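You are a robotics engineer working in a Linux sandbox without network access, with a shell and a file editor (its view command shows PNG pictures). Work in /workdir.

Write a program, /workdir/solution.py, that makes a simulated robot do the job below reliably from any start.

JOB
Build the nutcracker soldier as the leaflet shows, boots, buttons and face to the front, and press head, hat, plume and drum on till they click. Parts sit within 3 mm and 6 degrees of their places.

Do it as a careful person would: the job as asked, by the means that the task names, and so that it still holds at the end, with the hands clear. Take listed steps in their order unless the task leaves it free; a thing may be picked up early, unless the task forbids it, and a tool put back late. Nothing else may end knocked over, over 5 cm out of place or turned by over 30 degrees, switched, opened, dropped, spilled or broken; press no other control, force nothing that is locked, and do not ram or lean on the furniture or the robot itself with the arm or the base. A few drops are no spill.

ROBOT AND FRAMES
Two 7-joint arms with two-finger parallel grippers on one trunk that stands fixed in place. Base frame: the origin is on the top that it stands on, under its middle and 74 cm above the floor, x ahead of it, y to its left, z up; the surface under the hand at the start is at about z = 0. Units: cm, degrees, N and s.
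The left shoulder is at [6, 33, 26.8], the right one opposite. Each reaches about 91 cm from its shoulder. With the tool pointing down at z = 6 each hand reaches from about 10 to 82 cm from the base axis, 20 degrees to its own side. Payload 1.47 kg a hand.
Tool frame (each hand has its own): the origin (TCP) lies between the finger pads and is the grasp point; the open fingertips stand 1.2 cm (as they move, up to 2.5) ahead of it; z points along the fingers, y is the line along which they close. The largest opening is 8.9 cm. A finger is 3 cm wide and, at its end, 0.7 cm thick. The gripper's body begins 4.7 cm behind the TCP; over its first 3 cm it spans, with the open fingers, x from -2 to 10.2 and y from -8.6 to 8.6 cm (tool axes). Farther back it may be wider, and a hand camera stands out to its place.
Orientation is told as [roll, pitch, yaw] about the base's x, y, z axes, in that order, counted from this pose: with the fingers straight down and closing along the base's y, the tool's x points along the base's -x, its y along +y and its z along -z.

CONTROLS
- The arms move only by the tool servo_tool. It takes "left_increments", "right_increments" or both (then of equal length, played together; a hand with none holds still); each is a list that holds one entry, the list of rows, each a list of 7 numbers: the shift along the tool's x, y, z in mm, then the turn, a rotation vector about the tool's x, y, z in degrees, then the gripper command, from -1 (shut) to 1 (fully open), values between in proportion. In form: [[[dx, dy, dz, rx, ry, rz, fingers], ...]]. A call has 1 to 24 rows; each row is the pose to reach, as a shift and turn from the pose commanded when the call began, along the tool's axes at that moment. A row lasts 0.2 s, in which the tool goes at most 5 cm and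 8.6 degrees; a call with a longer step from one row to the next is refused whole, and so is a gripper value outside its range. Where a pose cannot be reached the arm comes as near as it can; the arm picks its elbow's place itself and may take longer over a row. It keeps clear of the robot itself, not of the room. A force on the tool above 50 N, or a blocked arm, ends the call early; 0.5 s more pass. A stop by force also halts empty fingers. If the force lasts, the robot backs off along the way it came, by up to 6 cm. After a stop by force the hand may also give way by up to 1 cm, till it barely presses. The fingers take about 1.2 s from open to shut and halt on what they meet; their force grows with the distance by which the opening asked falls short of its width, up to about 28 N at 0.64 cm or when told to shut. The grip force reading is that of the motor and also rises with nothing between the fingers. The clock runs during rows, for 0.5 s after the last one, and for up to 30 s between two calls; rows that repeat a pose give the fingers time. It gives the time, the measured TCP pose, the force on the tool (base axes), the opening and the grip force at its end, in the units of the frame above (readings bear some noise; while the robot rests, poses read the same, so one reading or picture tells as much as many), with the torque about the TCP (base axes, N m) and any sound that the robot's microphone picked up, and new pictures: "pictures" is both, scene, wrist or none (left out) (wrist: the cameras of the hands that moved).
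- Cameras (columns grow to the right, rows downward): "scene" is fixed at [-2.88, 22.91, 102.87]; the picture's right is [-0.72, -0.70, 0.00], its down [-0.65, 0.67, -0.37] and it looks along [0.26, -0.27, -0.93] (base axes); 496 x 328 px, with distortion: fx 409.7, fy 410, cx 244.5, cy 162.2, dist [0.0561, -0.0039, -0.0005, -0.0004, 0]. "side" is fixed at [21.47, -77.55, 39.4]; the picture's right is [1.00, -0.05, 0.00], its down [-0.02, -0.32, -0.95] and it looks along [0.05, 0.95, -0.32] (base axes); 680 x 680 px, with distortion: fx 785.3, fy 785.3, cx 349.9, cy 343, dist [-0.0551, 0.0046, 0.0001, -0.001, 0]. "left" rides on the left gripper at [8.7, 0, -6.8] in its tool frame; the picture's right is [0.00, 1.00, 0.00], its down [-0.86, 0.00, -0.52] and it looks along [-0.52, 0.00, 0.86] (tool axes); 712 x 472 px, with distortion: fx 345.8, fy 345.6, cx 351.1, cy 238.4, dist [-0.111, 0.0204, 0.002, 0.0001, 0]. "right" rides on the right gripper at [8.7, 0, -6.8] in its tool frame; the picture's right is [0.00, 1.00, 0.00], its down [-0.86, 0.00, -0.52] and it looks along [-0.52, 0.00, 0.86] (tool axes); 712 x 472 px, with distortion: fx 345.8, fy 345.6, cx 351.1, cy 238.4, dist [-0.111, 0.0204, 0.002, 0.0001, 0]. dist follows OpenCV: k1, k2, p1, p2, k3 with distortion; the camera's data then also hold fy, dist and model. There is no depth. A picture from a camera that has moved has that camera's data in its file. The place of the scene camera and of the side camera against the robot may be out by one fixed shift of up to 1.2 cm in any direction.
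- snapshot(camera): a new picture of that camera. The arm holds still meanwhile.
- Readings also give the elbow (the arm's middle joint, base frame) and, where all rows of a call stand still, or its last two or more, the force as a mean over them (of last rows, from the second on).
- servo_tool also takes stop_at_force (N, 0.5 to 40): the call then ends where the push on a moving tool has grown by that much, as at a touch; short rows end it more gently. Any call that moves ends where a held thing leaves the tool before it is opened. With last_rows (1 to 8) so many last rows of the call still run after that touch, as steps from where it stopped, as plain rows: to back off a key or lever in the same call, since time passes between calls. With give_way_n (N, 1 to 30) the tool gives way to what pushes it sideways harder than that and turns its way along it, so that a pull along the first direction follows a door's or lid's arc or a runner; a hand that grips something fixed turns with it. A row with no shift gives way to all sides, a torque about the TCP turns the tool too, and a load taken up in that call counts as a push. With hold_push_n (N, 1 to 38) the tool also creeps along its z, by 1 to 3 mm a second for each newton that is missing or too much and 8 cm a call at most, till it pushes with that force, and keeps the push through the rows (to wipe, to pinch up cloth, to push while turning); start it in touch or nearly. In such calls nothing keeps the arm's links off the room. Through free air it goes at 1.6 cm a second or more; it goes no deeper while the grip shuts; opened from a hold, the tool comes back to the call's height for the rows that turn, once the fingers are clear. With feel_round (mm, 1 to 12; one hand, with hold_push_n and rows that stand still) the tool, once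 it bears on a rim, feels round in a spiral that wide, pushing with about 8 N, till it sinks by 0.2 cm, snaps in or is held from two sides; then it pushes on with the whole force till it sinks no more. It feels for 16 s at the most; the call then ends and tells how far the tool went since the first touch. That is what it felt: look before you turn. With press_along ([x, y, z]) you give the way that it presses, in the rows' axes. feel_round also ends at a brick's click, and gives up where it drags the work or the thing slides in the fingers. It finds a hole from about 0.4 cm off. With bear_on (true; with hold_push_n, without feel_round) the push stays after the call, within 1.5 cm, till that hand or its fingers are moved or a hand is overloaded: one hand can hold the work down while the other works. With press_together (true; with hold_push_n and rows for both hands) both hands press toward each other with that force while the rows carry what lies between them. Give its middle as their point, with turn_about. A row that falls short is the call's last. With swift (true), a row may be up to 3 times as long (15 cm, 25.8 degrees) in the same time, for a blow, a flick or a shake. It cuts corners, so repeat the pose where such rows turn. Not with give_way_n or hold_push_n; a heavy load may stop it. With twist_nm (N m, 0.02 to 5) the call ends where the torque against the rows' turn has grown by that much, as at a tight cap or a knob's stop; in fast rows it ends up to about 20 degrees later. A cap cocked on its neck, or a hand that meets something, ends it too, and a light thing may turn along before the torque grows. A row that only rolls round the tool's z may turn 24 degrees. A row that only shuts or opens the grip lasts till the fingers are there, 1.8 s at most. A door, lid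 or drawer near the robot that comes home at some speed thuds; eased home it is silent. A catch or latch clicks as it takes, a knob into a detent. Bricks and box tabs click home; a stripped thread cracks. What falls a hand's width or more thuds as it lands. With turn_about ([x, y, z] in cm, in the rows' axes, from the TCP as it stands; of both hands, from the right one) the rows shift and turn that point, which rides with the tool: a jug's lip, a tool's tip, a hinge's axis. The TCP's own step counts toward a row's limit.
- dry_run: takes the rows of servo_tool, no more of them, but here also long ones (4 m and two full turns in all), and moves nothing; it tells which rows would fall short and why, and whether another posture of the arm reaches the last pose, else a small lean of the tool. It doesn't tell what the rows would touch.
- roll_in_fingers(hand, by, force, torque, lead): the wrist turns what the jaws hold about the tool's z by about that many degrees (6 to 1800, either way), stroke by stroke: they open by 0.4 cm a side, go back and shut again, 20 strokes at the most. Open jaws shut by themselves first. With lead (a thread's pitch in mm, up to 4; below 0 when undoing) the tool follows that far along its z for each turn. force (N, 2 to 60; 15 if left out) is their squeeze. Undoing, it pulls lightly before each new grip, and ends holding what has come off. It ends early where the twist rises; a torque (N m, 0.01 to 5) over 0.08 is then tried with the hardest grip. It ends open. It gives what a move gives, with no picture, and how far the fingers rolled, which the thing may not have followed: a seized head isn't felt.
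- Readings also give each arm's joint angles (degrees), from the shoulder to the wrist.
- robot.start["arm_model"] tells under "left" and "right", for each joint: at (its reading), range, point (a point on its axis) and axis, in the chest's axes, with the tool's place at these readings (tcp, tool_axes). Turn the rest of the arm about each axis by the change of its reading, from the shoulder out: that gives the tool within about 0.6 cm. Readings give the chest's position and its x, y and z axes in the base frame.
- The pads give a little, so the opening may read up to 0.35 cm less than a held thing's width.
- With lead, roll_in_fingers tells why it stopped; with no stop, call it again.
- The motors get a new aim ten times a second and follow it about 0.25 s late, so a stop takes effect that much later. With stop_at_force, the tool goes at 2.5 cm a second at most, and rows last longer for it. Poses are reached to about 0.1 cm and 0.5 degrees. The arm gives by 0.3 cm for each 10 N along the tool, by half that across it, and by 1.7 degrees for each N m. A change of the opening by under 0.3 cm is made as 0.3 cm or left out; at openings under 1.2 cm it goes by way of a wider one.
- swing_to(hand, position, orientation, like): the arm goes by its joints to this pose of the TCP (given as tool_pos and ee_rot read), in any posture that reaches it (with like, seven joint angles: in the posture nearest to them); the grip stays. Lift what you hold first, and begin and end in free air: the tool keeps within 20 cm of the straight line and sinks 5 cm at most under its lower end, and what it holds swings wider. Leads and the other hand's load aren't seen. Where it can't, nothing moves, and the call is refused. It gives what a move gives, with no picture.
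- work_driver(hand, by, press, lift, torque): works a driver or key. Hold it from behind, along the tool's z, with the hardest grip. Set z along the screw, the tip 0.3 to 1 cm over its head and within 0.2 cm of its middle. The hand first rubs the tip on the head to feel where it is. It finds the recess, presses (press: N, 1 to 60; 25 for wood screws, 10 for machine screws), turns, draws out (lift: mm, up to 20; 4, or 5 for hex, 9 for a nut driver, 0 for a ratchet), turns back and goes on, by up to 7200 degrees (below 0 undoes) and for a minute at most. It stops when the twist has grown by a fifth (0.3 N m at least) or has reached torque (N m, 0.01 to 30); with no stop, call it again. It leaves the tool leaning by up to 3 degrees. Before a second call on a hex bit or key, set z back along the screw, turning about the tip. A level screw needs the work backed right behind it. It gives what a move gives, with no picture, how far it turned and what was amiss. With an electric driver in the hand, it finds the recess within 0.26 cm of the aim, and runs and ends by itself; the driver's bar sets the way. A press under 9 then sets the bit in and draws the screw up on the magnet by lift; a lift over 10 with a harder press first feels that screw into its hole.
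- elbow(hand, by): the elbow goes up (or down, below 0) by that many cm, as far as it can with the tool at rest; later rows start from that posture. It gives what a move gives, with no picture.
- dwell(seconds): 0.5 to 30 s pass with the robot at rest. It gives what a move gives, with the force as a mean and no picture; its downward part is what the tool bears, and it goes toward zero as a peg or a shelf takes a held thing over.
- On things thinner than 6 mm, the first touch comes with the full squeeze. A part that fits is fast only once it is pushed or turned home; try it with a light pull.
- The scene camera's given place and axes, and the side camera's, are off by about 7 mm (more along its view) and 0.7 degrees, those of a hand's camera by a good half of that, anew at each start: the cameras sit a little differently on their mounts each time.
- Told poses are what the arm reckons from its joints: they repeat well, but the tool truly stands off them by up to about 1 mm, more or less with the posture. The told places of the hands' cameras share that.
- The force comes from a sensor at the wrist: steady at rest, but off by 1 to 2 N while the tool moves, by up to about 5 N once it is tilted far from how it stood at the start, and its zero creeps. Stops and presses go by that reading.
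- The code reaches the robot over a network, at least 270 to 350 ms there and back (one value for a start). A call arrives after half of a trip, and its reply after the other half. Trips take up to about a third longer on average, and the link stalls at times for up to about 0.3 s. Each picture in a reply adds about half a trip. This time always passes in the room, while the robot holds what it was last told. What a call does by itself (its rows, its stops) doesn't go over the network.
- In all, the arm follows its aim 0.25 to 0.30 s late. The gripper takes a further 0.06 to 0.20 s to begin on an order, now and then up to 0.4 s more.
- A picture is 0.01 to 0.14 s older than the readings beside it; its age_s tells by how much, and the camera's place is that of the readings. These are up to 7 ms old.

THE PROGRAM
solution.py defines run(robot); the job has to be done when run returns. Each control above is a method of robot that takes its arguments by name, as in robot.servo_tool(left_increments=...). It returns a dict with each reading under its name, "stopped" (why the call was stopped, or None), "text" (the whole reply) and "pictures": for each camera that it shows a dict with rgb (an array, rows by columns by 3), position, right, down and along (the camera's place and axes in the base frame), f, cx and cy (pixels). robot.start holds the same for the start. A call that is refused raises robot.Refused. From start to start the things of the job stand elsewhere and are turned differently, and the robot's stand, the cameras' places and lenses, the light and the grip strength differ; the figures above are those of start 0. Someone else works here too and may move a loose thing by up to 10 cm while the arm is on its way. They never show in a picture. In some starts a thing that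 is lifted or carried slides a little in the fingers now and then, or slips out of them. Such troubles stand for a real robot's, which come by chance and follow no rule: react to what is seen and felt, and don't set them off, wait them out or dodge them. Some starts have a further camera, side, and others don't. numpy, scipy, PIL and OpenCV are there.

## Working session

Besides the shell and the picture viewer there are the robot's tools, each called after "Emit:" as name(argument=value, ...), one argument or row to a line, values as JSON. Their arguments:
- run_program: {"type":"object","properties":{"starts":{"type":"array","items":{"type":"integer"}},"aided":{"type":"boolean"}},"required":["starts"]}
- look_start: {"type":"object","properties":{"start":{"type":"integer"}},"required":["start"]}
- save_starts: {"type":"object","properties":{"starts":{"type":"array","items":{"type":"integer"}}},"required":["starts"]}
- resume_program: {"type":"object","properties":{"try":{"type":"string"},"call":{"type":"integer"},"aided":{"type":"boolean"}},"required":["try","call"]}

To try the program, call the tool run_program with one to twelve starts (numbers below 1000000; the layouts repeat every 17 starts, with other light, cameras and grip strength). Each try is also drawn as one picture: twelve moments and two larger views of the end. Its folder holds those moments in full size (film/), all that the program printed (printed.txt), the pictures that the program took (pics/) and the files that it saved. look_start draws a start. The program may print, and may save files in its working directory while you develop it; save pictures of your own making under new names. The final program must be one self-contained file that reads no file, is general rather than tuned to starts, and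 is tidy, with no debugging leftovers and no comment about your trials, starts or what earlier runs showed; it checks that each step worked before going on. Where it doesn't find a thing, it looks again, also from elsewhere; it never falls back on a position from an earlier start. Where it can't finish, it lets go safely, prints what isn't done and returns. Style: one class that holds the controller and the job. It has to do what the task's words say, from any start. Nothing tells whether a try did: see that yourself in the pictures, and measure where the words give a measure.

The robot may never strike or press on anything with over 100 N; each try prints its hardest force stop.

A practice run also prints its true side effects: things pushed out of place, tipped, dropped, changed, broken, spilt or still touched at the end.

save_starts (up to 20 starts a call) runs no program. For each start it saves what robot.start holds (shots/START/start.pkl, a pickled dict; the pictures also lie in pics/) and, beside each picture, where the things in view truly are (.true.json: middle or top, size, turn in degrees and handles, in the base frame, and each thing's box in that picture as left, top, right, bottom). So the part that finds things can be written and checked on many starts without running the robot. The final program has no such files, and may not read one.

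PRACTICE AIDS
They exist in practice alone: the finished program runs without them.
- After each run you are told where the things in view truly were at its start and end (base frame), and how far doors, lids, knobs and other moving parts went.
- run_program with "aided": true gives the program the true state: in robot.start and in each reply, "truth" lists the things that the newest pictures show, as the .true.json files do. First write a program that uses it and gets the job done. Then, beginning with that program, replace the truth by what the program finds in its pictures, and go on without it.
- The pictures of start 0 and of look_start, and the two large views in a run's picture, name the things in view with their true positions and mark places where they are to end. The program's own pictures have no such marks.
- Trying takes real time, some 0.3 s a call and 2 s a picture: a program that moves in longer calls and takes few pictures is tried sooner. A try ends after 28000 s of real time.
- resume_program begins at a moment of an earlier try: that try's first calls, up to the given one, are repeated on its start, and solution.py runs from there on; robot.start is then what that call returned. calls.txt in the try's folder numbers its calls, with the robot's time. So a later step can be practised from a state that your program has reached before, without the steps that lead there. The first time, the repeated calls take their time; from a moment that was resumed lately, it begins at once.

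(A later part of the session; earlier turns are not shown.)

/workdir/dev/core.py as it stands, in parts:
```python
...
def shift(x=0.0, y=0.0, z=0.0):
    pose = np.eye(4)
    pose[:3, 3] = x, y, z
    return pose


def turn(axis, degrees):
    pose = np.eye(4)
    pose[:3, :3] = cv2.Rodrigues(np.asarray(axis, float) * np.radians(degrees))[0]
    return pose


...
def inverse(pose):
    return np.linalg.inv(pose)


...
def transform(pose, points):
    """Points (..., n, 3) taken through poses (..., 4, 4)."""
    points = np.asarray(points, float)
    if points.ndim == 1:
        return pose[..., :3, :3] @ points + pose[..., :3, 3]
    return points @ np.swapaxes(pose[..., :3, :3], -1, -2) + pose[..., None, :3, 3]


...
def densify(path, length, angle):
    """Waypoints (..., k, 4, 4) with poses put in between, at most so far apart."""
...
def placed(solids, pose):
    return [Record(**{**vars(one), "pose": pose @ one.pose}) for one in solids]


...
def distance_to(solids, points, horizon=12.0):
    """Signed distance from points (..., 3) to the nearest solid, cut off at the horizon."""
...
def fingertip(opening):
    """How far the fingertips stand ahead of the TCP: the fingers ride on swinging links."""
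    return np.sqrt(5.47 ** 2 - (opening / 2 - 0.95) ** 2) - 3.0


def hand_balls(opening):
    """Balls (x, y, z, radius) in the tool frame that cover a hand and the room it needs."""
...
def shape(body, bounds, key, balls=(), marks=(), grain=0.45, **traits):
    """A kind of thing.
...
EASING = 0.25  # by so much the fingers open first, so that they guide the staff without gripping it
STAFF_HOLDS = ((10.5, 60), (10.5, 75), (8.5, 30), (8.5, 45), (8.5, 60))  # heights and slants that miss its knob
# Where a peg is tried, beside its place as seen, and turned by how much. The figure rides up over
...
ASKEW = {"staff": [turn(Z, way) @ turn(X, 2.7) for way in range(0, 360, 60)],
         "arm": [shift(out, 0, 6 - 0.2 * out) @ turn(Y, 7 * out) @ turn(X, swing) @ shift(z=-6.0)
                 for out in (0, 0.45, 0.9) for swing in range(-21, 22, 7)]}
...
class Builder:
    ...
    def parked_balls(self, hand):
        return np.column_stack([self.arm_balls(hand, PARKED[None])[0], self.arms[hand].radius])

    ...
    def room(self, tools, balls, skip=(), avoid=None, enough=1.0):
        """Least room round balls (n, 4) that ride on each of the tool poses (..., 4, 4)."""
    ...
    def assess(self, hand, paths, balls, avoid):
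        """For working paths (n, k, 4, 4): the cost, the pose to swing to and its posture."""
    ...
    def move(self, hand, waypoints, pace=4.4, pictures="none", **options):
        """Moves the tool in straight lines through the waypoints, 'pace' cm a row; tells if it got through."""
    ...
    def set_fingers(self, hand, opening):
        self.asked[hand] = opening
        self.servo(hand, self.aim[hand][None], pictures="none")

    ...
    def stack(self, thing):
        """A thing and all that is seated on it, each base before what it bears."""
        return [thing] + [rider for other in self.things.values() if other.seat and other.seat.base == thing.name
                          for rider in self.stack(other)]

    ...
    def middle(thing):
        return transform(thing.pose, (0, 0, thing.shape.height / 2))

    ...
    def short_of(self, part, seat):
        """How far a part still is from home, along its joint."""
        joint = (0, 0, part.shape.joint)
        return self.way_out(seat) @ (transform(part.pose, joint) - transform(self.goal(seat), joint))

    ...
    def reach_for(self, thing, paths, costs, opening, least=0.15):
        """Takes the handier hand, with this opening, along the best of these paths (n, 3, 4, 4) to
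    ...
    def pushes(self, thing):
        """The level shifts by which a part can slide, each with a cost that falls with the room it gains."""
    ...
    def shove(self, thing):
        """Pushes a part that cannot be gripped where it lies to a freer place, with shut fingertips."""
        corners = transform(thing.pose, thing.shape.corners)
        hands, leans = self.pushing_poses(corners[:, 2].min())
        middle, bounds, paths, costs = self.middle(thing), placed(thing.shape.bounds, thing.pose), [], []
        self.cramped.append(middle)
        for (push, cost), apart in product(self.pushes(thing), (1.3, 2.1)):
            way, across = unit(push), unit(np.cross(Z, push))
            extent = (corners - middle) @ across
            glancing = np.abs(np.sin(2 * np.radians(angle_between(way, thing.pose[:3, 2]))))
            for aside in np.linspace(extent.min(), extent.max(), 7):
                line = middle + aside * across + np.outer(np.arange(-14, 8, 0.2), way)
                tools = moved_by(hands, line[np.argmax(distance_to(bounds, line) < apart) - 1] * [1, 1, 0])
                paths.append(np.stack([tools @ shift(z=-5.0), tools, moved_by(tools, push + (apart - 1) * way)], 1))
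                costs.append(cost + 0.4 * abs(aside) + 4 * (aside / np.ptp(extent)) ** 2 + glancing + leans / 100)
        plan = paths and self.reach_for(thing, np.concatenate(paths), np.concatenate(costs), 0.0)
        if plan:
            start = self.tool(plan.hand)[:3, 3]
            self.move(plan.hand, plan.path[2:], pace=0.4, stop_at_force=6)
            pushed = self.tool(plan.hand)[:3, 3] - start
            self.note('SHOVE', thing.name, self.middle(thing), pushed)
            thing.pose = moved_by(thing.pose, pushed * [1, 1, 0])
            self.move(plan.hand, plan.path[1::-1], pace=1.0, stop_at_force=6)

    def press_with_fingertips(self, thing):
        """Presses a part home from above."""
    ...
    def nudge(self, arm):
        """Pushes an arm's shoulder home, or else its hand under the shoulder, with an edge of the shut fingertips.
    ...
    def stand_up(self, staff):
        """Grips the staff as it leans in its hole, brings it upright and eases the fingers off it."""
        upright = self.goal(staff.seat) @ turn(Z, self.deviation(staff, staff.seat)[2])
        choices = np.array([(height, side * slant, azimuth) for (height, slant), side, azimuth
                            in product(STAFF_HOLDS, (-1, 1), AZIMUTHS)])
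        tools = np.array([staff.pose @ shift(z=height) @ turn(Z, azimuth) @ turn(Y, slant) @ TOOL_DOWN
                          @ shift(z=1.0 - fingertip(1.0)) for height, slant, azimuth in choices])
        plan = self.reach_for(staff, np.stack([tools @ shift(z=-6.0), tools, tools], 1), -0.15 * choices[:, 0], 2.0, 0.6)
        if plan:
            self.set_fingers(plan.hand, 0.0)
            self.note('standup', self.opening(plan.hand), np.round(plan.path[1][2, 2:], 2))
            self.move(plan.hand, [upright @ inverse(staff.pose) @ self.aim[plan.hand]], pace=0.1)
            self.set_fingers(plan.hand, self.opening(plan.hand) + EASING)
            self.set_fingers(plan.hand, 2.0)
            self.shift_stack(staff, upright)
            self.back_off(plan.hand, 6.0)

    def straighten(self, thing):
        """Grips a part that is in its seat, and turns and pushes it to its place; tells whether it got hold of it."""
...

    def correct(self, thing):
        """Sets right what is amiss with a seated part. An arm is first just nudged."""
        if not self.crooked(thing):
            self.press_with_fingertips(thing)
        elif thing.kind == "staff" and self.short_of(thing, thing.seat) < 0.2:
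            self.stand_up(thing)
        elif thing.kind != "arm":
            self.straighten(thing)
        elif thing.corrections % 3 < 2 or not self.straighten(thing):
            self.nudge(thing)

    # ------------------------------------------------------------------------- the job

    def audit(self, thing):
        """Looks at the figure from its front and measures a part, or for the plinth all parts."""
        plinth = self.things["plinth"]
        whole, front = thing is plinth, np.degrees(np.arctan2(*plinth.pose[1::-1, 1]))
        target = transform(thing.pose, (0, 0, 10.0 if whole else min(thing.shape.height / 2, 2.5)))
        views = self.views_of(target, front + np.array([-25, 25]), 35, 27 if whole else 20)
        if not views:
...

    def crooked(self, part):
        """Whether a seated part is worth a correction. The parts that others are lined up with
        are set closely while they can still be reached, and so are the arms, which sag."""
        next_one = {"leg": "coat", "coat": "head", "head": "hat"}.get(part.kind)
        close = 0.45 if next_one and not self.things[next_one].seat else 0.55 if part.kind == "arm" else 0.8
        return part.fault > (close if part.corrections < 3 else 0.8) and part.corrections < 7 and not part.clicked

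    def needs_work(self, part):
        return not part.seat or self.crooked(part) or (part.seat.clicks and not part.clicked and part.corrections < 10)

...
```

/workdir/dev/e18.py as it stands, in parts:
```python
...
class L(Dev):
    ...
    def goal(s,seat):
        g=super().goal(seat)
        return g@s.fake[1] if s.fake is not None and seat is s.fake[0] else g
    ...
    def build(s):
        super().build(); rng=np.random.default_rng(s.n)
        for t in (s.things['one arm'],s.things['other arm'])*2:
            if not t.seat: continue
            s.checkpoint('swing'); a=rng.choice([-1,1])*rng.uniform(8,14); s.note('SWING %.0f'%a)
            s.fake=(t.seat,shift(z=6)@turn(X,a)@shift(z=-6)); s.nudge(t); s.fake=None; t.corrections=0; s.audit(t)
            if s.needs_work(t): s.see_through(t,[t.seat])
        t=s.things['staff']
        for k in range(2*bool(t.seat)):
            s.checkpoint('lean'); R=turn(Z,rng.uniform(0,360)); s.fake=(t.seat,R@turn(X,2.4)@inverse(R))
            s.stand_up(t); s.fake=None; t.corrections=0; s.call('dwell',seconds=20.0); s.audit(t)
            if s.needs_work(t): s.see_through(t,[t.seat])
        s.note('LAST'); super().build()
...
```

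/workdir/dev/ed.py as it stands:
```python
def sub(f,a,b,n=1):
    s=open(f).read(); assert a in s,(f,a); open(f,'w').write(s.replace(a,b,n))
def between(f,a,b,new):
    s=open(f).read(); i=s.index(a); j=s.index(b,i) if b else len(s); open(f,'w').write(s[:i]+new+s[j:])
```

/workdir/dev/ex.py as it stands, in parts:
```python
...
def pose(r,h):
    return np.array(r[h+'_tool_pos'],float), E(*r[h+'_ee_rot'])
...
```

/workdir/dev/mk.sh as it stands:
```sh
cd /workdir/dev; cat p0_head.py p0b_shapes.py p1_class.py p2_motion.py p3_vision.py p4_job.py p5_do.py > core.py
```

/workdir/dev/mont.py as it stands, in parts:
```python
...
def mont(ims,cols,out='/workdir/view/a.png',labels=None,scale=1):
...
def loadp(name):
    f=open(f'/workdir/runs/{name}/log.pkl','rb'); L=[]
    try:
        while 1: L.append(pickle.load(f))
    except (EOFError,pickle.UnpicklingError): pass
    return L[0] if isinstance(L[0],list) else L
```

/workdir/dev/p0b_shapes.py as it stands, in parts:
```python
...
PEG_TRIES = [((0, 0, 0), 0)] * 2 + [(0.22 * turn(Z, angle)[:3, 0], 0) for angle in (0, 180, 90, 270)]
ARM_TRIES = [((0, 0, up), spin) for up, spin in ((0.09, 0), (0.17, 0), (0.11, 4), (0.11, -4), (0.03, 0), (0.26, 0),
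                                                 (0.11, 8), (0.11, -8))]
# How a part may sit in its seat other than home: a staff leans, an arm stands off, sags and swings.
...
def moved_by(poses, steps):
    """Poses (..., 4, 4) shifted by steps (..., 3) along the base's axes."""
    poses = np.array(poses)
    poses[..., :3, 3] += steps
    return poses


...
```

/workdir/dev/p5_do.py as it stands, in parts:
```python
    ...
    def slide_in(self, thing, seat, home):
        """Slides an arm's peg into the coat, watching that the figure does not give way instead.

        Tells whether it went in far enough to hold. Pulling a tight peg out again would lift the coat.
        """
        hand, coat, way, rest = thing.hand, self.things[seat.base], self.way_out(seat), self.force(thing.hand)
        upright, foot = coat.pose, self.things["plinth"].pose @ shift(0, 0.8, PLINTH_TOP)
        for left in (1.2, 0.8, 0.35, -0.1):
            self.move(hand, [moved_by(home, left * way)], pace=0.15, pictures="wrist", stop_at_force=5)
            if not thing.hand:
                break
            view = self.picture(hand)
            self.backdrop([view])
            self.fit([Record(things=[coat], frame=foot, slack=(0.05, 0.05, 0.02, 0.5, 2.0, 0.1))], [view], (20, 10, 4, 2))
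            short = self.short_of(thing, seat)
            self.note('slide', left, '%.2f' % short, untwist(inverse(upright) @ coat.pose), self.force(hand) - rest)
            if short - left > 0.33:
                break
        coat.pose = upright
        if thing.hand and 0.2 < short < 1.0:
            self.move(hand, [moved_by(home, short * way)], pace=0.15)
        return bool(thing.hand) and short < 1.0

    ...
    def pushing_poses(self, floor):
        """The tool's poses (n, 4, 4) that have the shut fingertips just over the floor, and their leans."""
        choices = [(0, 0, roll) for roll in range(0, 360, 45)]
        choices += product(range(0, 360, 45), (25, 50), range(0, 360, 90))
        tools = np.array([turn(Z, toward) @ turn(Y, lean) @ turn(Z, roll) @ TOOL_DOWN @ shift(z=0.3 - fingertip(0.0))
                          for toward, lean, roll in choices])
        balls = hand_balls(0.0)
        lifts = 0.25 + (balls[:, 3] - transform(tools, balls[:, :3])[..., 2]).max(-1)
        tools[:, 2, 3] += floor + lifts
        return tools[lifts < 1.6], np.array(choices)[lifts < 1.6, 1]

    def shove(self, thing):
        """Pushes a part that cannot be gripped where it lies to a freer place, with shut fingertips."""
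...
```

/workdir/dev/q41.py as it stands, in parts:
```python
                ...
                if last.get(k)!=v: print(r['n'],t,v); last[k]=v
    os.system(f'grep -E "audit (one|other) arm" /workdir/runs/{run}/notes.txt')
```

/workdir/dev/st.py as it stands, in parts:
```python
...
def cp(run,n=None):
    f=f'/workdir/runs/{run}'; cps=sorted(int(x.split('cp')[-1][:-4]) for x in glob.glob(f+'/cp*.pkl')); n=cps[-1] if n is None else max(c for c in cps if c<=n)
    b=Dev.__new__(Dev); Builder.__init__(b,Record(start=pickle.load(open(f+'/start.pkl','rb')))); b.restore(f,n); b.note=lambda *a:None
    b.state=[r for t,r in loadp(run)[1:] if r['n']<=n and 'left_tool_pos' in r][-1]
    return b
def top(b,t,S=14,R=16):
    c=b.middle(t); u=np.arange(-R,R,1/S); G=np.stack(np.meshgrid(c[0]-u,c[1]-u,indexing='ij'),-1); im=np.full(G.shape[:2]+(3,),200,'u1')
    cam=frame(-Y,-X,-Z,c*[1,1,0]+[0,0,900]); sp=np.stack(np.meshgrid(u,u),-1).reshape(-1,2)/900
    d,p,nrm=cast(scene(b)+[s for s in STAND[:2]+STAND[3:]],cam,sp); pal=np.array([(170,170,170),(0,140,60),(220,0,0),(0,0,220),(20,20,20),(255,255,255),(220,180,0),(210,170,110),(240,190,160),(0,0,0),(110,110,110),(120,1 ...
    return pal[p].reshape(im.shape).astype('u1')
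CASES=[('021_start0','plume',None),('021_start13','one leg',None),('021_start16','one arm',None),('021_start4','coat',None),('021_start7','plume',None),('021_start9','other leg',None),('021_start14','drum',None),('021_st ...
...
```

```bash
cd /workdir/dev; grep -E "other arm|one arm" ../runs/030_start107/notes.txt | grep -vE "base" | sed 's/one arm/A/g; s/other arm/B/g; s/  */ /g' | cut -c1-130 | sed -n 17,62p; echo; grep -E "arm" ../runs/026_start1008/notes.txt | grep -vE "base" | sed 's/one arm/A/g; s/other arm/B/g; s/  */ /g' | cut -c1-130 | grep -B8 -A3 -m1 " slide"
```

```text
198 650 B grip [-0.07 -0.02 0.07 -0.27 0.05 0.03]
198 650 B firm 0.98 111 [-0. -0. 0. -0. -0.01 0. ]
199 656 B firm 0.82 60 [ 0.01 0.01 0.01 0.09 -0.08 -0.15]
199 656 B line True [ 6.05 -0.03 2.41 0.13 0.05 -0.18] [ 0.01 0.01 0.01 0.09 -0.08 -0.15]
200 659 B hidden 0.42
200 659 B line True [ 1.99 -0.02 0.11 0.15 0.05 -0.19] [ 0.01 0.01 0.01 0.09 -0.08 -0.15]
201 662 B slide 1.2 1.50 [-0.18 -0.01 0.05 -0.08 -1.36 -0.01] [ 0.2 -0.2 0. ]
202 664 B slide 0.8 1.50 [-0.47 -0. 0.11 -0.19 -3.22 -0. ] [ 0.6 -0.8 1.4]
203 666 B hidden 0.40
203 666 B line True [ 2.05 -0.01 0.04 0.16 -0.05 -0.18] [ 0.01 0.01 0.01 0.09 -0.08 -0.15]
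204 668 B hidden 0.42
204 668 B line True [ 2.04 -0. 0.14 0.18 -0.04 -0.18] [ 0.01 0.01 0.01 0.09 -0.08 -0.15]
205 671 B slide 1.2 1.49 [-0.18 0. 0.06 -0.09 -1.35 -0.01] [-0.1 -0.1 -0.3]
206 673 B slide 0.8 1.49 [-0.4 -0.02 0.13 0.2 -3.3 -0.01] [ 0. -0.2 -0.2]
207 675 B hidden 0.45
207 675 B line True [ 2.02 -0.01 0.21 0.18 0.06 -0.18] [ 0.01 0.01 0.01 0.09 -0.08 -0.15]
208 677 B hidden 0.37
208 677 B line True [ 2. 0.01 -0.02 0.19 -0.04 -0.18] [ 0.01 0.01 0.01 0.09 -0.08 -0.15]
209 680 B slide 1.2 1.49 [-0.21 -0. 0.04 -0.12 -1.6 -0. ] [ 0. -0.2 0.1]
210 682 B slide 0.8 1.49 [-0.4 -0.02 0.1 0.08 -2.89 -0. ] [ 0.7 -0.9 1.6]
211 684 B hidden 0.39
211 684 B line True [ 1.99 -0.01 0. -0.48 0.06 0.34] [ 0.01 0.01 0.01 0.09 -0.08 -0.15]
212 686 B hidden 0.41
212 686 B line True [1.97 0.06 0.08 0.21 0.06 0.32] [ 0.01 0.01 0.01 0.09 -0.08 -0.15]
213 688 B slide 1.2 1.48 [-0.15 -0.02 0.04 -0.1 -1.03 -0.01] [ 0. -0.3 0.3]
214 690 B slide 0.8 1.49 [-0.45 0.01 0.09 -0.29 -3.36 -0.01] [ 0.5 -0.7 1.6]
215 693 B hidden 0.40
215 693 B line True [ 1.99 0.02 0.08 -0.17 -0.34 -0.18] [ 0.01 0.01 0.01 0.09 -0.08 -0.15]
216 695 B hidden 0.38
216 695 B line True [ 2.06 -0.11 0.05 -0.16 -0.33 -0.19] [ 0.01 0.01 0.01 0.09 -0.08 -0.15]
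217 698 B slide 1.2 1.50 [-0.18 0. 0.04 0.02 -1.34 -0.01] [ 0. -0.2 0. ]
218 700 B slide 0.8 1.51 [-0.4 -0.01 0.11 0.21 -3.25 -0.02] [ 0.5 -0.3 0.3]
219 702 B hidden 0.41
219 702 B line True [ 2.04 -0.13 0.07 -0.07 -0.03 0.04] [ 0.01 0.01 0.01 0.09 -0.08 -0.15]
220 704 B hidden 0.46
220 704 B line True [ 2.04 0.02 0.25 -0.07 -0.03 0.04] [ 0.01 0.01 0.01 0.09 -0.08 -0.15]
221 706 B slide 1.2 1.49 [-0.19 0.03 0.04 -0.02 -1.23 -0.01] [ 0.3 -0.1 0. ]
222 708 B slide 0.8 1.49 [-0.4 0. 0.11 0.14 -3.07 -0.02] [0.5 0. 0.1]
223 711 B put failed
228 726 B audit coat 0.80 [-0.02 0.02 0. ] t 0.6 s -1.5 0.27
228 726 B audit A 0.94 [ 0.13 0.01 -0.04] t 1.8 s -0.0 0.44
228 726 B audit one leg 0.88 [-0.01 -0.01 -0. ] t 0.5 s -0.2 0.11
228 726 B audit other leg 0.82 [0.02 0. 0.01] t 0.5 s -1.1 0.20
231 737 B firm 0.74 58 [-0.03 0.02 -0.01 0.15 0.09 0.02]
231 737 B SLID 0.95 95 [-0.06 0.03 0.03 0.28 -0.28 7.95]
231 737 B line True [ 5.95 -0.03 2.44 0.19 0.01 7.96] [ 0. -0. 0. -0. -0. -0.]

278 981 A inspect 0.01 0.3 []
282 990 A grip [ 0.03 0.01 -0.02 0.01 -0.07 0.23]
282 990 A firm 0.95 96 [ 0. -0. -0. -0.01 0. 0.02]
283 994 A firm 0.71 53 [-0. 0. 0.01 -0.02 0.05 -0.1 ]
283 994 A SLID 0.94 95 [-0. 0. 0.01 0.05 -0.04 5.94]
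283 994 A line True [ 5.99 -0.06 2.41 0.07 0.07 5.87] [ 0. -0. 0. 0. 0. -0.]
284 997 A hidden 0.38
284 997 A line True [ 1.95 -0.02 0.04 -0. -0.04 0.25] [ 0. -0. 0. 0. 0. -0.]
285 1000 A slide 1.2 1.25 [ 0.02 0.03 0.05 0.25 0.51 -0.03] [-0.4 0.2 -0.2]
286 1002 A slide 0.8 0.82 [-0.01 0.02 0.03 0.02 -0.11 -0.04] [ 0.4 0. -0.3]
287 1004 A slide 0.35 0.31 [-0.03 0.01 0.01 -0.02 -0.1 -0.07] [ 0.2 0.3 -0.6]
288 1007 A slide -0.1 0.04 [ 0.09 -0.02 0.05 0.1 0.65 -0.1 ] [0. 0.7 0.2]
```

```bash
cd /workdir/dev; export OMP_NUM_THREADS=1 OPENBLAS_NUM_THREADS=1; grep -n "^STAND" -B3 -A10 p0_head.py; cat > q46.py <<'EOF'
from st import *
b=cp('031_start101',310); t=b.things['one arm']; print(b.middle(t),t.pose[:3,2],t.pose[:3,0])
b=cp('031_start101',322); t=b.things['one arm']; print(b.middle(t),t.pose[:3,2],t.pose[:3,0])
L=loadp('031_start101'); ims=[top(b,t,14)]
for r in [r for _,r in L[1:] if 293<=r['n']<=299 and r.get('pictures')][:2]:
    ims.append(list(r['pictures'].values())[0]['rgb'])
mont(ims,3)
print(len(list(b.pushes(t))),[(np.round(p,1),round(c,1)) for p,c in b.pushes(t)][:30])
EOF
python q46.py
```

```text
231-CAMERA_MOUNT = shift(8.7, 0, -6.8) @ turn(Y, -31.1) @ turn(Z, 90)
232-
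233-# The camera post between the arms, and the feet of the arms.
234:STAND = [rod(0, 8.6, 5.4, sides=16), block((-12.6, 7.9), (-2.8, 2.8), (8.4, 11.2)),
235-         rod(0, 90, 2.1, at=shift(-0.3, 0, 10.5) @ turn(Y, -15.0), sides=12)]
236:STAND += [one for y in (33, -33) for one in placed(
237-    [rod(0, 1.2, 6.5, sides=16), rod(0, 24, 5.0, sides=16), block((-10, 0), (-3, 3), (0, 6))], shift(6, y))]
238-# The wall to the left, and the wall ahead as counted from the leaflet that stands at it.
239-SIDE_WALL, BACK_WALL = block((-60, 90), (83, 99), (0, 150)), block((13.5, 30), (-90, 90), (0, 150))
240-LINK = block((-5, 5), (-5, 5), (-5, 5), rounding=3.5)
241-
242-
243-def fingertip(opening):
244-    """How far the fingertips stand ahead of the TCP: the fingers ride on swinging links."""
245-    return np.sqrt(5.47 ** 2 - (opening / 2 - 0.95) ** 2) - 3.0
246-
[9.14 1.57 0.88] [-0.99  0.17  0.01] [-0.16 -0.95  0.27]
[9.16 1.46 0.84] [-0.99  0.17  0.  ] [-0.17 -0.98  0.06]
16 [(array([2.1, 2.1, 0. ]), np.float64(4.7)), (array([1.5, 2.6, 0. ]), np.float64(4.2)), (array([3.5, 6.1, 0. ]), np.float64(3.1)), (array([ 6. , 10.4,  0. ]), np.float64(0.7)), (array([0.8, 2.9, 0. ]), np.float64(3.7)), (array([1.8, 6.8, 0. ]), np.float64(2.2)), (array([ 3.1, 11.6,  0. ]), np.float64(0.8)), (array([0., 3., 0.]), np.float64(4.5)), (array([0., 7., 0.]), np.float64(1.4)), (array([ 0., 12.,  0.]), np.float64(0.0)), (array([-0.8,  2.9,  0. ]), np.float64(4.9)), (array([-1.8,  6.8,  0. ]), np.float64(2.0)), (array([-3.1, 11.6,  0. ]), np.float64(0.9)), (array([-1.5,  2.6,  0. ]), np.float64(5.9)), (array([-3.5,  6.1,  0. ]), np.float64(3.1)), (array([-6. , 10.4,  0. ]), np.float64(1.8))]
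```

View /workdir/view/a.png

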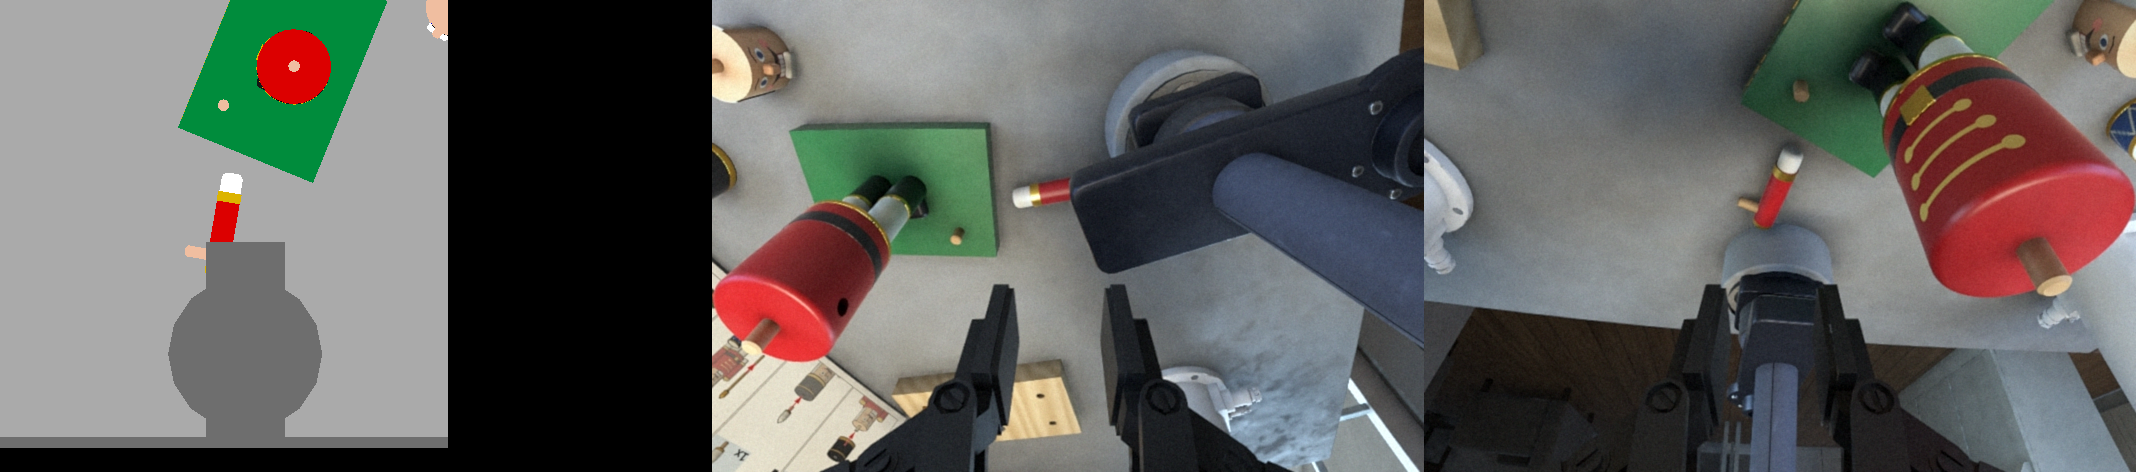

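```bash
cd /workdir/dev; export OMP_NUM_THREADS=1 OPENBLAS_NUM_THREADS=1; grep -n "SELF_MARGIN" p0_head.py; cat > /tmp/e4.py <<'EOF'
from ed import *
S,V,J,D='p0b_shapes.py','p3_vision.py','p4_job.py','p5_do.py'
sub(D,'choices += product(range(0, 360, 45), (25, 50), range(0, 360, 90))','choices += product(range(0, 360, 30), (25, 45, 65), range(0, 360, 90))')
sub(D,'''        if thing.hand and 0.2 < short < 1.0:
            self.move(hand, [moved_by(home, short * way)], pace=0.15)
        return bool(thing.hand) and short < 1.0''','''        if thing.hand and 0.2 < short < 0.75:
            self.move(hand, [moved_by(home, short * way)], pace=0.15)
        return bool(thing.hand) and short < 0.75''')
sub(S,'''((0.09, 0), (0.17, 0), (0.11, 4), (0.11, -4), (0.03, 0), (0.26, 0),
                                                 (0.11, 8), (0.11, -8))]''','''((0.09, 0), (0.17, 0), (0.11, 4), (0.11, -4),
                                                 (0.03, 0), (0.11, 8), (0.11, -8), (0.26, 0))]''')
EOF
PYTHONPATH=. python /tmp/e4.py; sh mk.sh; cat > q47.py <<'EOF'
from st import *
class Stop(Exception): pass
for run,name,n in [('031_start101','one arm',322),('026_start1002',None,None)]+CASES[:4]:
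    try: b=cp(run,n)
    except Exception as e: print(run,e); continue
    if name is None: name=[t.name for t in b.things.values() if t.kind=='arm' and not t.seat][0]
    t=b.things[name]; b.note=lambda *a:print(*a)
    def stop(*a): raise Stop
    b.set_fingers=stop; t0=time.time()
    try: b.shove(t); print('none')
    except Stop: print('planned')
    print(run,name,b.middle(t),'%.0f s'%(time.time()-t0))
EOF
python q47.py
```

```text
24:SELF_MARGIN = 1.6    # the robot keeps its hands about this far from its stand
none
031_start101 one arm [9.16 1.46 0.84] 1 s
reach other arm 15 ('left', np.float64(14.9), np.int64(102))
planned
026_start1002 other arm [45.42 25.1   1.15] 1 s
reach plume 0 None
none
021_start0 plume [12.7  35.87  0.73] 2 s
reach one leg 784 ('right', np.float64(2.4), np.int64(984))
planned
021_start13 one leg [40.97 24.27  1.07] 2 s
reach one arm 12 ('right', np.float64(11.3), np.int64(30))
planned
021_start16 one arm [10.33  1.21  0.87] 1 s
reach coat 1427 ('left', np.float64(1.9), np.int64(4321))
planned
021_start4 coat [ 9.6  -3.46  2.62] 4 s
```

```bash
cd /workdir/dev; export OMP_NUM_THREADS=1 OPENBLAS_NUM_THREADS=1; cat > q48.py <<'EOF'
from st import *
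b=cp('031_start101',322); t=b.things['one arm']; b.note=lambda *a:print(*a)
def rf(thing,paths,costs,opening,least=.15):
    balls=hand_balls(opening); room=b.room(paths[:,1],balls); o=np.argsort(-room)[:12]
    print(len(paths))
    for k in o:
        T=paths[k,1]; P=transform(T,balls[:,:3]); 
        per={n:(distance_to(placed(x.shape.bounds,x.pose),P)-balls[:,3]).min() for n,x in b.things.items()}; per['stand']=(distance_to(STAND,P)-balls[:,3]).min()-SELF_MARGIN
        print('%.2f'%room[k],T[:3,3],T[:3,2],T[:3,0],{n:round(float(v),2) for n,v in per.items() if v<.5})
b.reach_for=rf; b.shove(t)
print({n:b.middle(x) for n,x in b.things.items()})
EOF
python q48.py
```

```text
20608
-0.29 [11.99 -0.63  2.29] [-0.35 -0.61 -0.71] [-0.87  0.5  -0.  ] {'plinth': -0.28, 'one arm': -0.18, 'stand': -0.29}
-0.29 [11.99 -0.63  2.29] [-0.35 -0.61 -0.71] [-0.87  0.5  -0.  ] {'plinth': -0.28, 'one arm': -0.18, 'stand': -0.29}
-0.29 [11.99 -0.63  2.29] [-0.35 -0.61 -0.71] [-0.87  0.5  -0.  ] {'plinth': -0.28, 'one arm': -0.18, 'stand': -0.29}
-0.31 [11.63 -3.61  2.94] [ 0.    0.71 -0.71] [0.   0.71 0.71] {'plinth': -0.31, 'stand': -0.08}
-0.31 [11.63 -3.61  2.94] [ 0.    0.71 -0.71] [0.   0.71 0.71] {'plinth': -0.31, 'stand': -0.08}
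-0.31 [11.63 -3.61  2.94] [ 0.    0.71 -0.71] [0.   0.71 0.71] {'plinth': -0.31, 'stand': -0.08}
-0.32 [12.67 -0.05  2.94] [-0.35 -0.61 -0.71] [-0.35 -0.61  0.71] {'plinth': -0.07, 'coat': 0.42, 'one arm': -0.32, 'stand': -0.3}
-0.32 [12.67 -0.05  2.94] [-0.35 -0.61 -0.71] [-0.35 -0.61  0.71] {'plinth': -0.07, 'coat': 0.42, 'one arm': -0.32, 'stand': -0.3}
-0.32 [12.67 -0.05  2.94] [-0.35 -0.61 -0.71] [-0.35 -0.61  0.71] {'plinth': -0.07, 'coat': 0.42, 'one arm': -0.32, 'stand': -0.3}
-0.37 [12.03 -0.8   2.29] [-0.35 -0.61 -0.71] [-0.87  0.5  -0.  ] {'plinth': -0.37, 'one arm': -0.06, 'stand': -0.26}
-0.37 [12.03 -0.8   2.29] [-0.35 -0.61 -0.71] [-0.87  0.5  -0.  ] {'plinth': -0.37, 'one arm': -0.06, 'stand': -0.26}
-0.37 [12.03 -0.8   2.29] [-0.35 -0.61 -0.71] [-0.87  0.5  -0.  ] {'plinth': -0.37, 'one arm': -0.06, 'stand': -0.26}
{'plinth': array([20.58, -2.69,  1.59]), 'rack': array([27.35, 25.06,  1.19]), 'leaflet': array([52.08,  5.15, 13.1 ]), 'tin': array([ 30.91, -44.23,   5.9 ]), 'staff': array([34.15, 21.09,  8.3 ]), 'plume': array([34.82, 27.  ,  3.19]), 'coat': array([20.28, -3.42, 12.69]), 'hat': array([ 35.31, -10.99,   1.9 ]), 'drum': array([ 19.5 , -22.3 ,   1.39]), 'head': array([ 24.68, -15.02,   2.56]), 'one leg': array([19.12, -2.95,  5.34]), 'other leg': array([21.43, -3.9 ,  5.34]), 'one arm': array([9.16, 1.46, 0.84]), 'other arm': array([47.74, 32.38,  3.7 ]), 'glass': array([34.13, 54.08,  9.5 ])}
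```

```bash
cd /workdir/dev; for s in 107 108 110 112 105 106 103; do echo == $s; sed -n '/SWING/,$p' ../runs/031_start$s/notes.txt | grep -E "SWING|nudge|straighten|TRUE|reach|standup|LAST|audit staff" | sed -n '1,/LAST/p' | awk '{$1="";$2="";$3="";print}' | sed -E 's/TRUE (arm|staff) \[\(\[.*\], [-0-9.]+, ([0-9]+)\)\]/=\2/; s/(one|other) arm//; s/^ *arm//; s/reach +[0-9]+ (left|right).*/./; s/audit staff.* t ([0-9.]+).*/St\1/; s/standup.*/U/; s/  */ /g' | tr -d '\n' | sed 's/SWING/\nSWING/g; s/ reach staff/\n staff/' ; echo; done
```

```text
== 107
 
SWING 11 nudge 0.00 -0.95 . =10 nudge 0.17 0.81 . =3 nudge 0.20 0.02 . =3 straighten None nudge 0.20 0.03 . =1 
SWING 9 nudge -0.00 -0.78 . =9 nudge 0.17 0.65 . =3 nudge 0.19 -0.11 . =1 
SWING -12 nudge 0.00 1.03 reach 0 None =1 
SWING -14 nudge 0.00 1.18 reach 0 None =1
 staff 0 None St3.0 =3 reach staff 0 None St3.0 =3 reach staff 0 None St2.6 =3 reach staff 0 None St2.7 =3 reach staff 0 None St2.8 =3 reach staff 0 None St2.6 =3 reach staff 0 None St2.9 =3 reach staff 0 None St2.6 =3 reach staff 0 None St2.7 =3 reach staff 0 None St2.9 =3 reach staff 0 None St2.8 =3 reach staff 0 None St2.9 =3 reach staff 0 None St2.8 =3 reach staff 0 None St2.6 =3 reach staff 0 None St2.7 =3 reach staff 0 None St3.0 =3 LAST
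== 108
 
SWING 11 nudge 0.00 -0.94 . =10 nudge 0.07 0.84 . =2 
SWING 11 nudge -0.00 -0.93 . =9 nudge 0.18 0.71 . =2 nudge 0.20 0.06 . =1 
SWING 12 nudge 0.00 -1.03 . =10 nudge 0.14 0.86 . =2 
SWING 10 nudge -0.00 -0.85 . =9 nudge 0.05 0.73 . =1
 staff 1 right -0.8 9 U St2.2 =2 reach staff 0 None St2.2 =2 reach staff 0 None St2.7 =2 reach staff 0 None St2.7 =2 reach staff 0 None St2.4 =2 reach staff 0 None St3.0 =2 reach staff 0 None St2.6 =2 reach staff 0 None St2.6 =2 reach staff 0 None St2.5 =2 reach staff 0 None St2.7 =2 reach staff 0 None St2.5 =2 reach staff 0 None St2.3 =2 reach staff 0 None St2.5 =2 reach staff 0 None St3.2 =2 reach staff 0 None St2.7 =2 reach staff 0 None St2.9 =2 LAST
== 110
 
SWING -12 nudge 0.00 1.03 . =11 nudge 0.10 -0.88 . =2 
SWING -13 nudge -0.00 1.15 . =11 nudge 0.26 -0.81 . =3 nudge 0.23 -0.05 . =2 
SWING -13 nudge -0.00 1.13 . =11 nudge 0.15 -0.90 . =2 nudge 0.20 -0.04 . =0 
SWING -12 nudge -0.00 1.06 . =12 nudge 0.03 -0.95 . =1
 staff 9 left -1.9 15 U St2.4 =2 reach staff 24 left -2.0 17 U St2.9 =3 reach staff 34 left -2.0 20 U St1.9 =2 reach staff 11 left -1.9 14 U St0.1 =0 reach staff 9 left -1.8 15 U St2.8 =3 reach staff 11 left -2.0 4 U St0.3 =0 LAST
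== 112
 
SWING 11 nudge 0.00 -0.95 . =11 nudge 0.16 0.76 . =3 nudge 0.22 0.05 . =2 
SWING 9 nudge -0.00 -0.80 =1 
SWING 10 nudge 0.00 -0.88 . =12 nudge 0.02 0.94 . =0 
SWING -14 nudge -0.00 1.19 . =11 nudge 0.06 -0.81 reach 1 None =11 nudge 0.11 -0.89 reach 1 None =11 straighten None nudge 0.11 -0.90 reach 1 None =11 nudge 0.12 -0.90 reach 1 None =11 nudge 0.11 -0.91 reach 1 None =11 straighten None nudge 0.12 -0.89 reach 1 None =11 nudge 0.12 -0.89 reach 1 None =11
 staff 17 right -1.4 34 U St2.9 =3 reach staff 45 right -1.9 7 U St2.8 =3 reach staff 39 right -1.6 54 U St0.2 =0 reach staff 17 right -1.4 34 U St2.7 =3 reach staff 18 right -1.4 31 U St0.3 =0 LAST
== 105
 
SWING -10 nudge -0.00 0.89 . =10 nudge 0.13 -0.81 . =2 
SWING -13 nudge -0.00 1.10 reach 0 None =2 
SWING -14 nudge -0.00 1.18 . =2 
SWING 11 nudge -0.00 -0.98 . =12 nudge 0.05 1.03 . =1
 staff 2 None St2.9 =3 reach staff 0 None St2.9 =3 reach staff 0 None St2.8 =3 reach staff 0 None St2.7 =3 reach staff 2 None St2.7 =3 reach staff 0 None St2.8 =3 reach staff 0 None St2.7 =3 reach staff 0 None St2.9 =3 reach staff 0 None St2.8 =3 reach staff 0 None St2.6 =3 reach staff 2 None St2.5 =3 reach staff 1 None St2.9 =3 reach staff 0 None St3.0 =3 reach staff 0 None St2.9 =3 reach staff 0 None St2.7 =3 reach staff 0 None St2.8 =3 LAST
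== 106

== 103
 
SWING -9 nudge -0.00 0.79 . =8 nudge 0.21 -0.65 =8 nudge 0.22 -0.66 =8 straighten None nudge 0.22 -0.66 =8 nudge 0.21 -0.65 =8 nudge 0.21 -0.64 =8 straighten None nudge 0.23 -0.65 =8 nudge 0.22 -0.64 =8 
SWING -9 nudge -0.00 0.75 =1 
SWING 13 nudge 0.21 -1.77 =8 nudge 0.21 -0.66 =8 nudge 0.22 -0.65 =8 straighten None nudge 0.22 -0.66 =8 nudge 0.22 -0.65 =8 nudge 0.22 -0.64 =8 straighten None nudge 0.22 -0.65 =8 nudge 0.22 -0.63 =8 
SWING 10 nudge 0.00 -0.85 . =10 nudge 0.03 0.60 =10 nudge 0.01 0.77 =10 straighten 5.5 =1
 staff 24 right -2.0 2 U St2.5 =3 reach staff 42 right -2.0 4 U St0.1 =0 reach staff 24 right -2.0 3 U St2.8 =3 reach staff 28 right -2.0 18 U St1.7 =1 LAST
```

```bash
cd /workdir/dev; for s in 107 108 110 112 105 106 103 1006 1012; do echo == $s;  grep -E "reach staff|standup|audit staff|TRUE staff" ../runs/031_start$s/notes.txt | awk '{$2="";print}' | sed -E 's/audit staff.* t ([0-9.]+) s [-0-9.]+ /St \1 f/; s/  */ /g' | cut -c1-50| grep -v TRUE | head -9 | tr '\n' '|'; echo; done
```

```text
== 107
381 staff St 2.6 f1.25|381 staff reach staff 0 None|383 staff St 2.6 f1.21|383 staff reach staff 0 None|385 staff St 2.7 f1.16|385 staff reach staff 0 None|387 staff St 2.7 f1.18|387 staff reach staff 0 None|389 staff St 2.8 f1.29|
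== 108
381 staff St 0.3 f0.27|398 next St 0.1 f0.29|480 lean reach staff 1 right -0.8 9|489 lean standup 0.6 [-0.87 10.2 ]|499 lean St 2.2 f1.03|499 staff reach staff 0 None|501 staff St 2.2 f0.92|501 staff reach staff 0 None|503 staff St 2.7 f1.21|
== 110
366 staff St 2.6 f1.11|366 staff reach staff 21 left -2.0 28|370 staff standup 0.59 [-0.24 11.26]|376 staff St 0.1 f0.11|395 next St 0.2 f0.09|505 lean reach staff 9 left -1.9 15|509 lean standup 0.59 [-0.26 11.31]|520 lean St 2.4 f1.02|520 staff reach staff 24 left -2.0 17|
== 112
475 staff St 0.1 f0.14|499 next St 0.5 f0.13|580 lean reach staff 17 right -1.4 34|584 lean standup 0.6 [-0.87 10.21]|591 lean St 2.9 f1.19|591 staff reach staff 45 right -1.9 7|595 staff standup 0.6 [-0.52 11.67]|603 staff St 2.8 f1.15|603 staff reach staff 39 right -1.6 54|
== 105
332 staff St 1.9 f0.86|332 staff reach staff 3 None|334 staff St 2.0 f0.86|334 staff reach staff 3 None|336 staff St 2.1 f0.85|336 staff reach staff 3 None|338 staff St 2.0 f0.87|338 staff reach staff 3 None|340 staff St 2.1 f0.85|
== 106
485 staff St 0.2 f0.29|508 next St 0.2 f0.20|522 next St 0.3 f0.12|
== 103
371 staff St 1.4 f0.63|391 next St 2.9 f1.37|391 staff reach staff 0 None|393 staff St 2.8 f1.29|393 staff reach staff 0 None|395 staff St 2.7 f1.03|395 staff reach staff 2 right -1.6 8|402 staff standup 0.59 [-0.3 11.37]|410 staff St 0.1 f0.08|
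== 1006
310 staff St 2.9 f1.34|310 staff reach staff 0 None|312 staff St 2.9 f1.35|312 staff reach staff 0 None|314 staff St 3.0 f1.32|314 staff reach staff 0 None|316 staff St 3.0 f1.38|316 staff reach staff 0 None|318 staff St 2.9 f1.24|
== 1012
669 staff St 2.3 f0.89|669 staff reach staff 16 left -2.1 6|676 staff standup 0.59 [-0.49 11.68]|683 staff St 0.1 f0.13|703 next St 0.1 f0.15|713 next St 0.1 f0.04|724 next St 0.1 f0.02|
```

```bash
cd /workdir/dev; export OMP_NUM_THREADS=1 OPENBLAS_NUM_THREADS=1; cat > q49.py <<'EOF'
from st import *
for run,n in [('031_start107',383),('031_start108',501),('031_start105',334),('031_start105',440),('031_start103',393),('031_start1006',312),('031_start110',366),('031_start112',591)]:
    b=cp(run,n); t=b.things['staff']; lean=(inverse(b.goal(t.seat))@t.pose)[:2,2]*57.3; out=[]
    for depth in (1.0,.7):
      for H in ((10.5,60),(10.5,75),(10.5,90),(8.5,45),(8.5,75),(6.5,45),(6.5,60)):
        tools=np.array([t.pose@shift(z=H[0])@turn(Z,a)@turn(Y,s*H[1])@TOOL_DOWN@shift(z=depth-fingertip(1.0)) for s in(-1,1) for a in AZIMUTHS])
        paths=np.stack([tools@shift(z=-6.),tools,tools],1); balls=hand_balls(2.0)
        room=np.minimum(b.room(densify(paths,1.5,15),balls,['staff']).min(1),np.where(b.room(tools,balls)>.15,9,-1)); ok=room>.15
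        best=-1
        if ok.any():
            c=np.min([b.assess(h,paths[ok],balls,b.parked_balls(OTHER[h]))[0] for h in HANDS],0); g=c<MARGINAL-5
            if g.any(): best=room[ok][g].max()
        out.append('%5.2f'%best)
      out.append('|')
    print(run[9:].ljust(4),np.round(lean,1),*out)
EOF
python q49.py
```

```text
107  [0.1 2.6]  0.57  0.35 -1.00  0.44  0.31  0.51  0.58 |  0.77  0.58 -1.00  0.61  0.60  0.64  0.79 |
108  [2.1 0.4]  0.16  0.31  0.33 -1.00  0.35  0.28  0.19 |  0.40  0.38  0.58  0.30  0.22  0.31  0.25 |
105  [0.5 1.9]  0.45  0.26 -1.00  0.56  0.29  0.63 -1.00 |  0.68  0.55 -1.00  0.74  0.58  0.81  0.35 |
105  [1.4 2.3]  0.32 -1.00 -1.00  0.50  0.16  0.58  0.41 |  0.53  0.39  0.35  0.67  0.45  0.75  0.26 |
103  [1.3 2.5]  0.39  0.57  0.81  0.38  0.66  0.48  0.58 |  0.60  0.81  1.00  0.54  0.90  0.63  0.79 |
1006 [2.  2.1]  0.21 -1.00 -1.00  0.44 -1.00  0.54  0.32 |  0.40  0.25  0.21  0.59  0.33  0.67  0.16 |
110  [-2.1 -1.6]  1.00  1.00  0.43  1.00  1.00  1.00  0.72 |  1.00  1.00  0.65  1.00  1.00  1.00  0.97 |
112  [-2.9  0.4]  0.75  1.00  0.77  1.00  0.92  1.00  1.00 |  1.00  1.00  0.87  1.00  1.00  1.00  1.00 |
```

```bash
cd /workdir/dev; grep -E "arm" ../runs/031_start106/notes.txt | grep -E "audit|straighten|nudge|gone|plan|failed" | sed 's/one arm/A/g; s/other arm/B/g; s/  */ /g' | cut -c1-90 | sed -n '1,200p' | awk 'NR>3' | tail -22; cat > /tmp/e5.py <<'EOF'
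from ed import *
S,V,J,D='p0b_shapes.py','p3_vision.py','p4_job.py','p5_do.py'
sub(S,'STAFF_HOLDS = ((10.5, 60), (10.5, 75), (8.5, 30), (8.5, 45), (8.5, 60))','STAFF_HOLDS = ((10.5, 60), (10.5, 75), (10.5, 90), (8.5, 45), (8.5, 75))')
between(D,'''                          @ shift(z=1.0 - fingertip(1.0)) for height, slant, azimuth''','''        if plan:
            self.set_fingers(plan.hand, 0.0)''','''                          @ shift(z=0.7 - fingertip(0.6)) for height, slant, azimuth in choices])
        paths = np.stack([tools @ shift(z=-6.0), tools, tools], 1)
        plan = self.reach_for(staff, paths, -0.15 * choices[:, 0], 2.0, least=0.35)
''')
between(D,'    def correct(self, thing):','    # ------------------------------------------------------------------------- the job','''    def correct(self, thing):
        """Sets right what is amiss with a seated part. An arm that stands off is first just nudged."""
        short = self.short_of(thing, thing.seat)
        if not self.crooked(thing):
            self.press_with_fingertips(thing)
        elif thing.kind == "staff" and short < 0.2:
            self.stand_up(thing)
        elif thing.kind != "arm":
            self.straighten(thing)
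        elif (short > 0.08 and thing.corrections % 3 < 2) or not self.straighten(thing):
            self.nudge(thing)

''')
between(D,'    def crooked(self, part):','    def needs_work','''    def crooked(self, part):
        """Whether a seated part is worth a correction. The parts that others are lined up with are
        set closely while they can still be reached, and so are the arms and the staff, which sag."""
        next_one = {"leg": "coat", "coat": "head", "head": "hat"}.get(part.kind)
        close = 0.45 if next_one and not self.things[next_one].seat else 0.55 if part.kind in ASKEW else 0.8
        return part.fault > (close if part.corrections < 3 else 0.8) and part.corrections < 7 and not part.clicked

''')
EOF
PYTHONPATH=. python /tmp/e5.py; sh mk.sh; python -c "
from core import *
print(fingertip(0.6),fingertip(1.0),fingertip(2.0))"
```

```text
305 1495 A plan 1.6 left rack 9.2 [ 0.39 -2.11 4.73 -80.8 -97.25 -46.65]
333 1577 A plan 1.6 right coat 1.2 [ 0.87 0. 6.23 0. 165. 0. ]
353 1630 A audit coat 0.78 [ 0.01 -0.02 -0.03] t 0.6 s -1.5 0.27
353 1630 A audit A 0.45 [ 0.95 -0.03 -0.29] t 8.9 s 0.0 3.31
353 1630 A nudge 0.95 -0.15
363 1666 A audit coat 0.87 [-0.01 -0.03 0.01] t 0.3 s -0.6 0.12
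363 1666 A audit A 0.94 [ 1.12 -0.05 -0.38] t 10.9 s 0.1 3.93
363 1666 A nudge 1.12 0.00
371 1692 A audit coat 0.85 [-0.01 -0.02 -0.02] t 0.5 s 0.1 0.11
371 1692 A audit A 0.94 [ 1.01 -0.04 -0.3 ] t 8.1 s -0.0 3.52
371 1692 A straighten 1.4
386 1732 A audit coat 0.87 [-0.01 -0.04 0.01] t 0.4 s -0.0 0.13
386 1732 A audit A 0.96 [ 0.08 -0.03 -0.06] t 1.5 s 0.0 0.34
468 1941 next audit A 0.93 [ 0.16 -0.02 -0.06] t 1.7 s 0.0 0.56
468 1941 next audit B 0.92 [ 0.14 -0. -0.07] t 2.0 s 0.0 0.52
508 2051 next audit A 0.93 [ 0.19 -0. -0.04] t 1.9 s 0.0 0.65
508 2051 next audit B 0.92 [ 0.16 -0. -0.06] t 1.8 s 0.0 0.57
508 2051 B nudge 0.16 0.00
520 2084 B audit coat 0.86 [ 0.01 -0.02 0.01] t 0.3 s -0.9 0.15
520 2084 B audit B 0.97 [ 0.01 0.03 -0.03] t 1.3 s 0.0 0.29
522 2091 next audit A 0.93 [ 0.18 -0.02 -0.04] t 1.9 s 0.0 0.61
522 2091 next audit B 0.95 [-0.01 0.01 -0.04] t 0.6 s -0.0 0.18
2.431242951664011 2.4514585204328574 2.469771476030785
```

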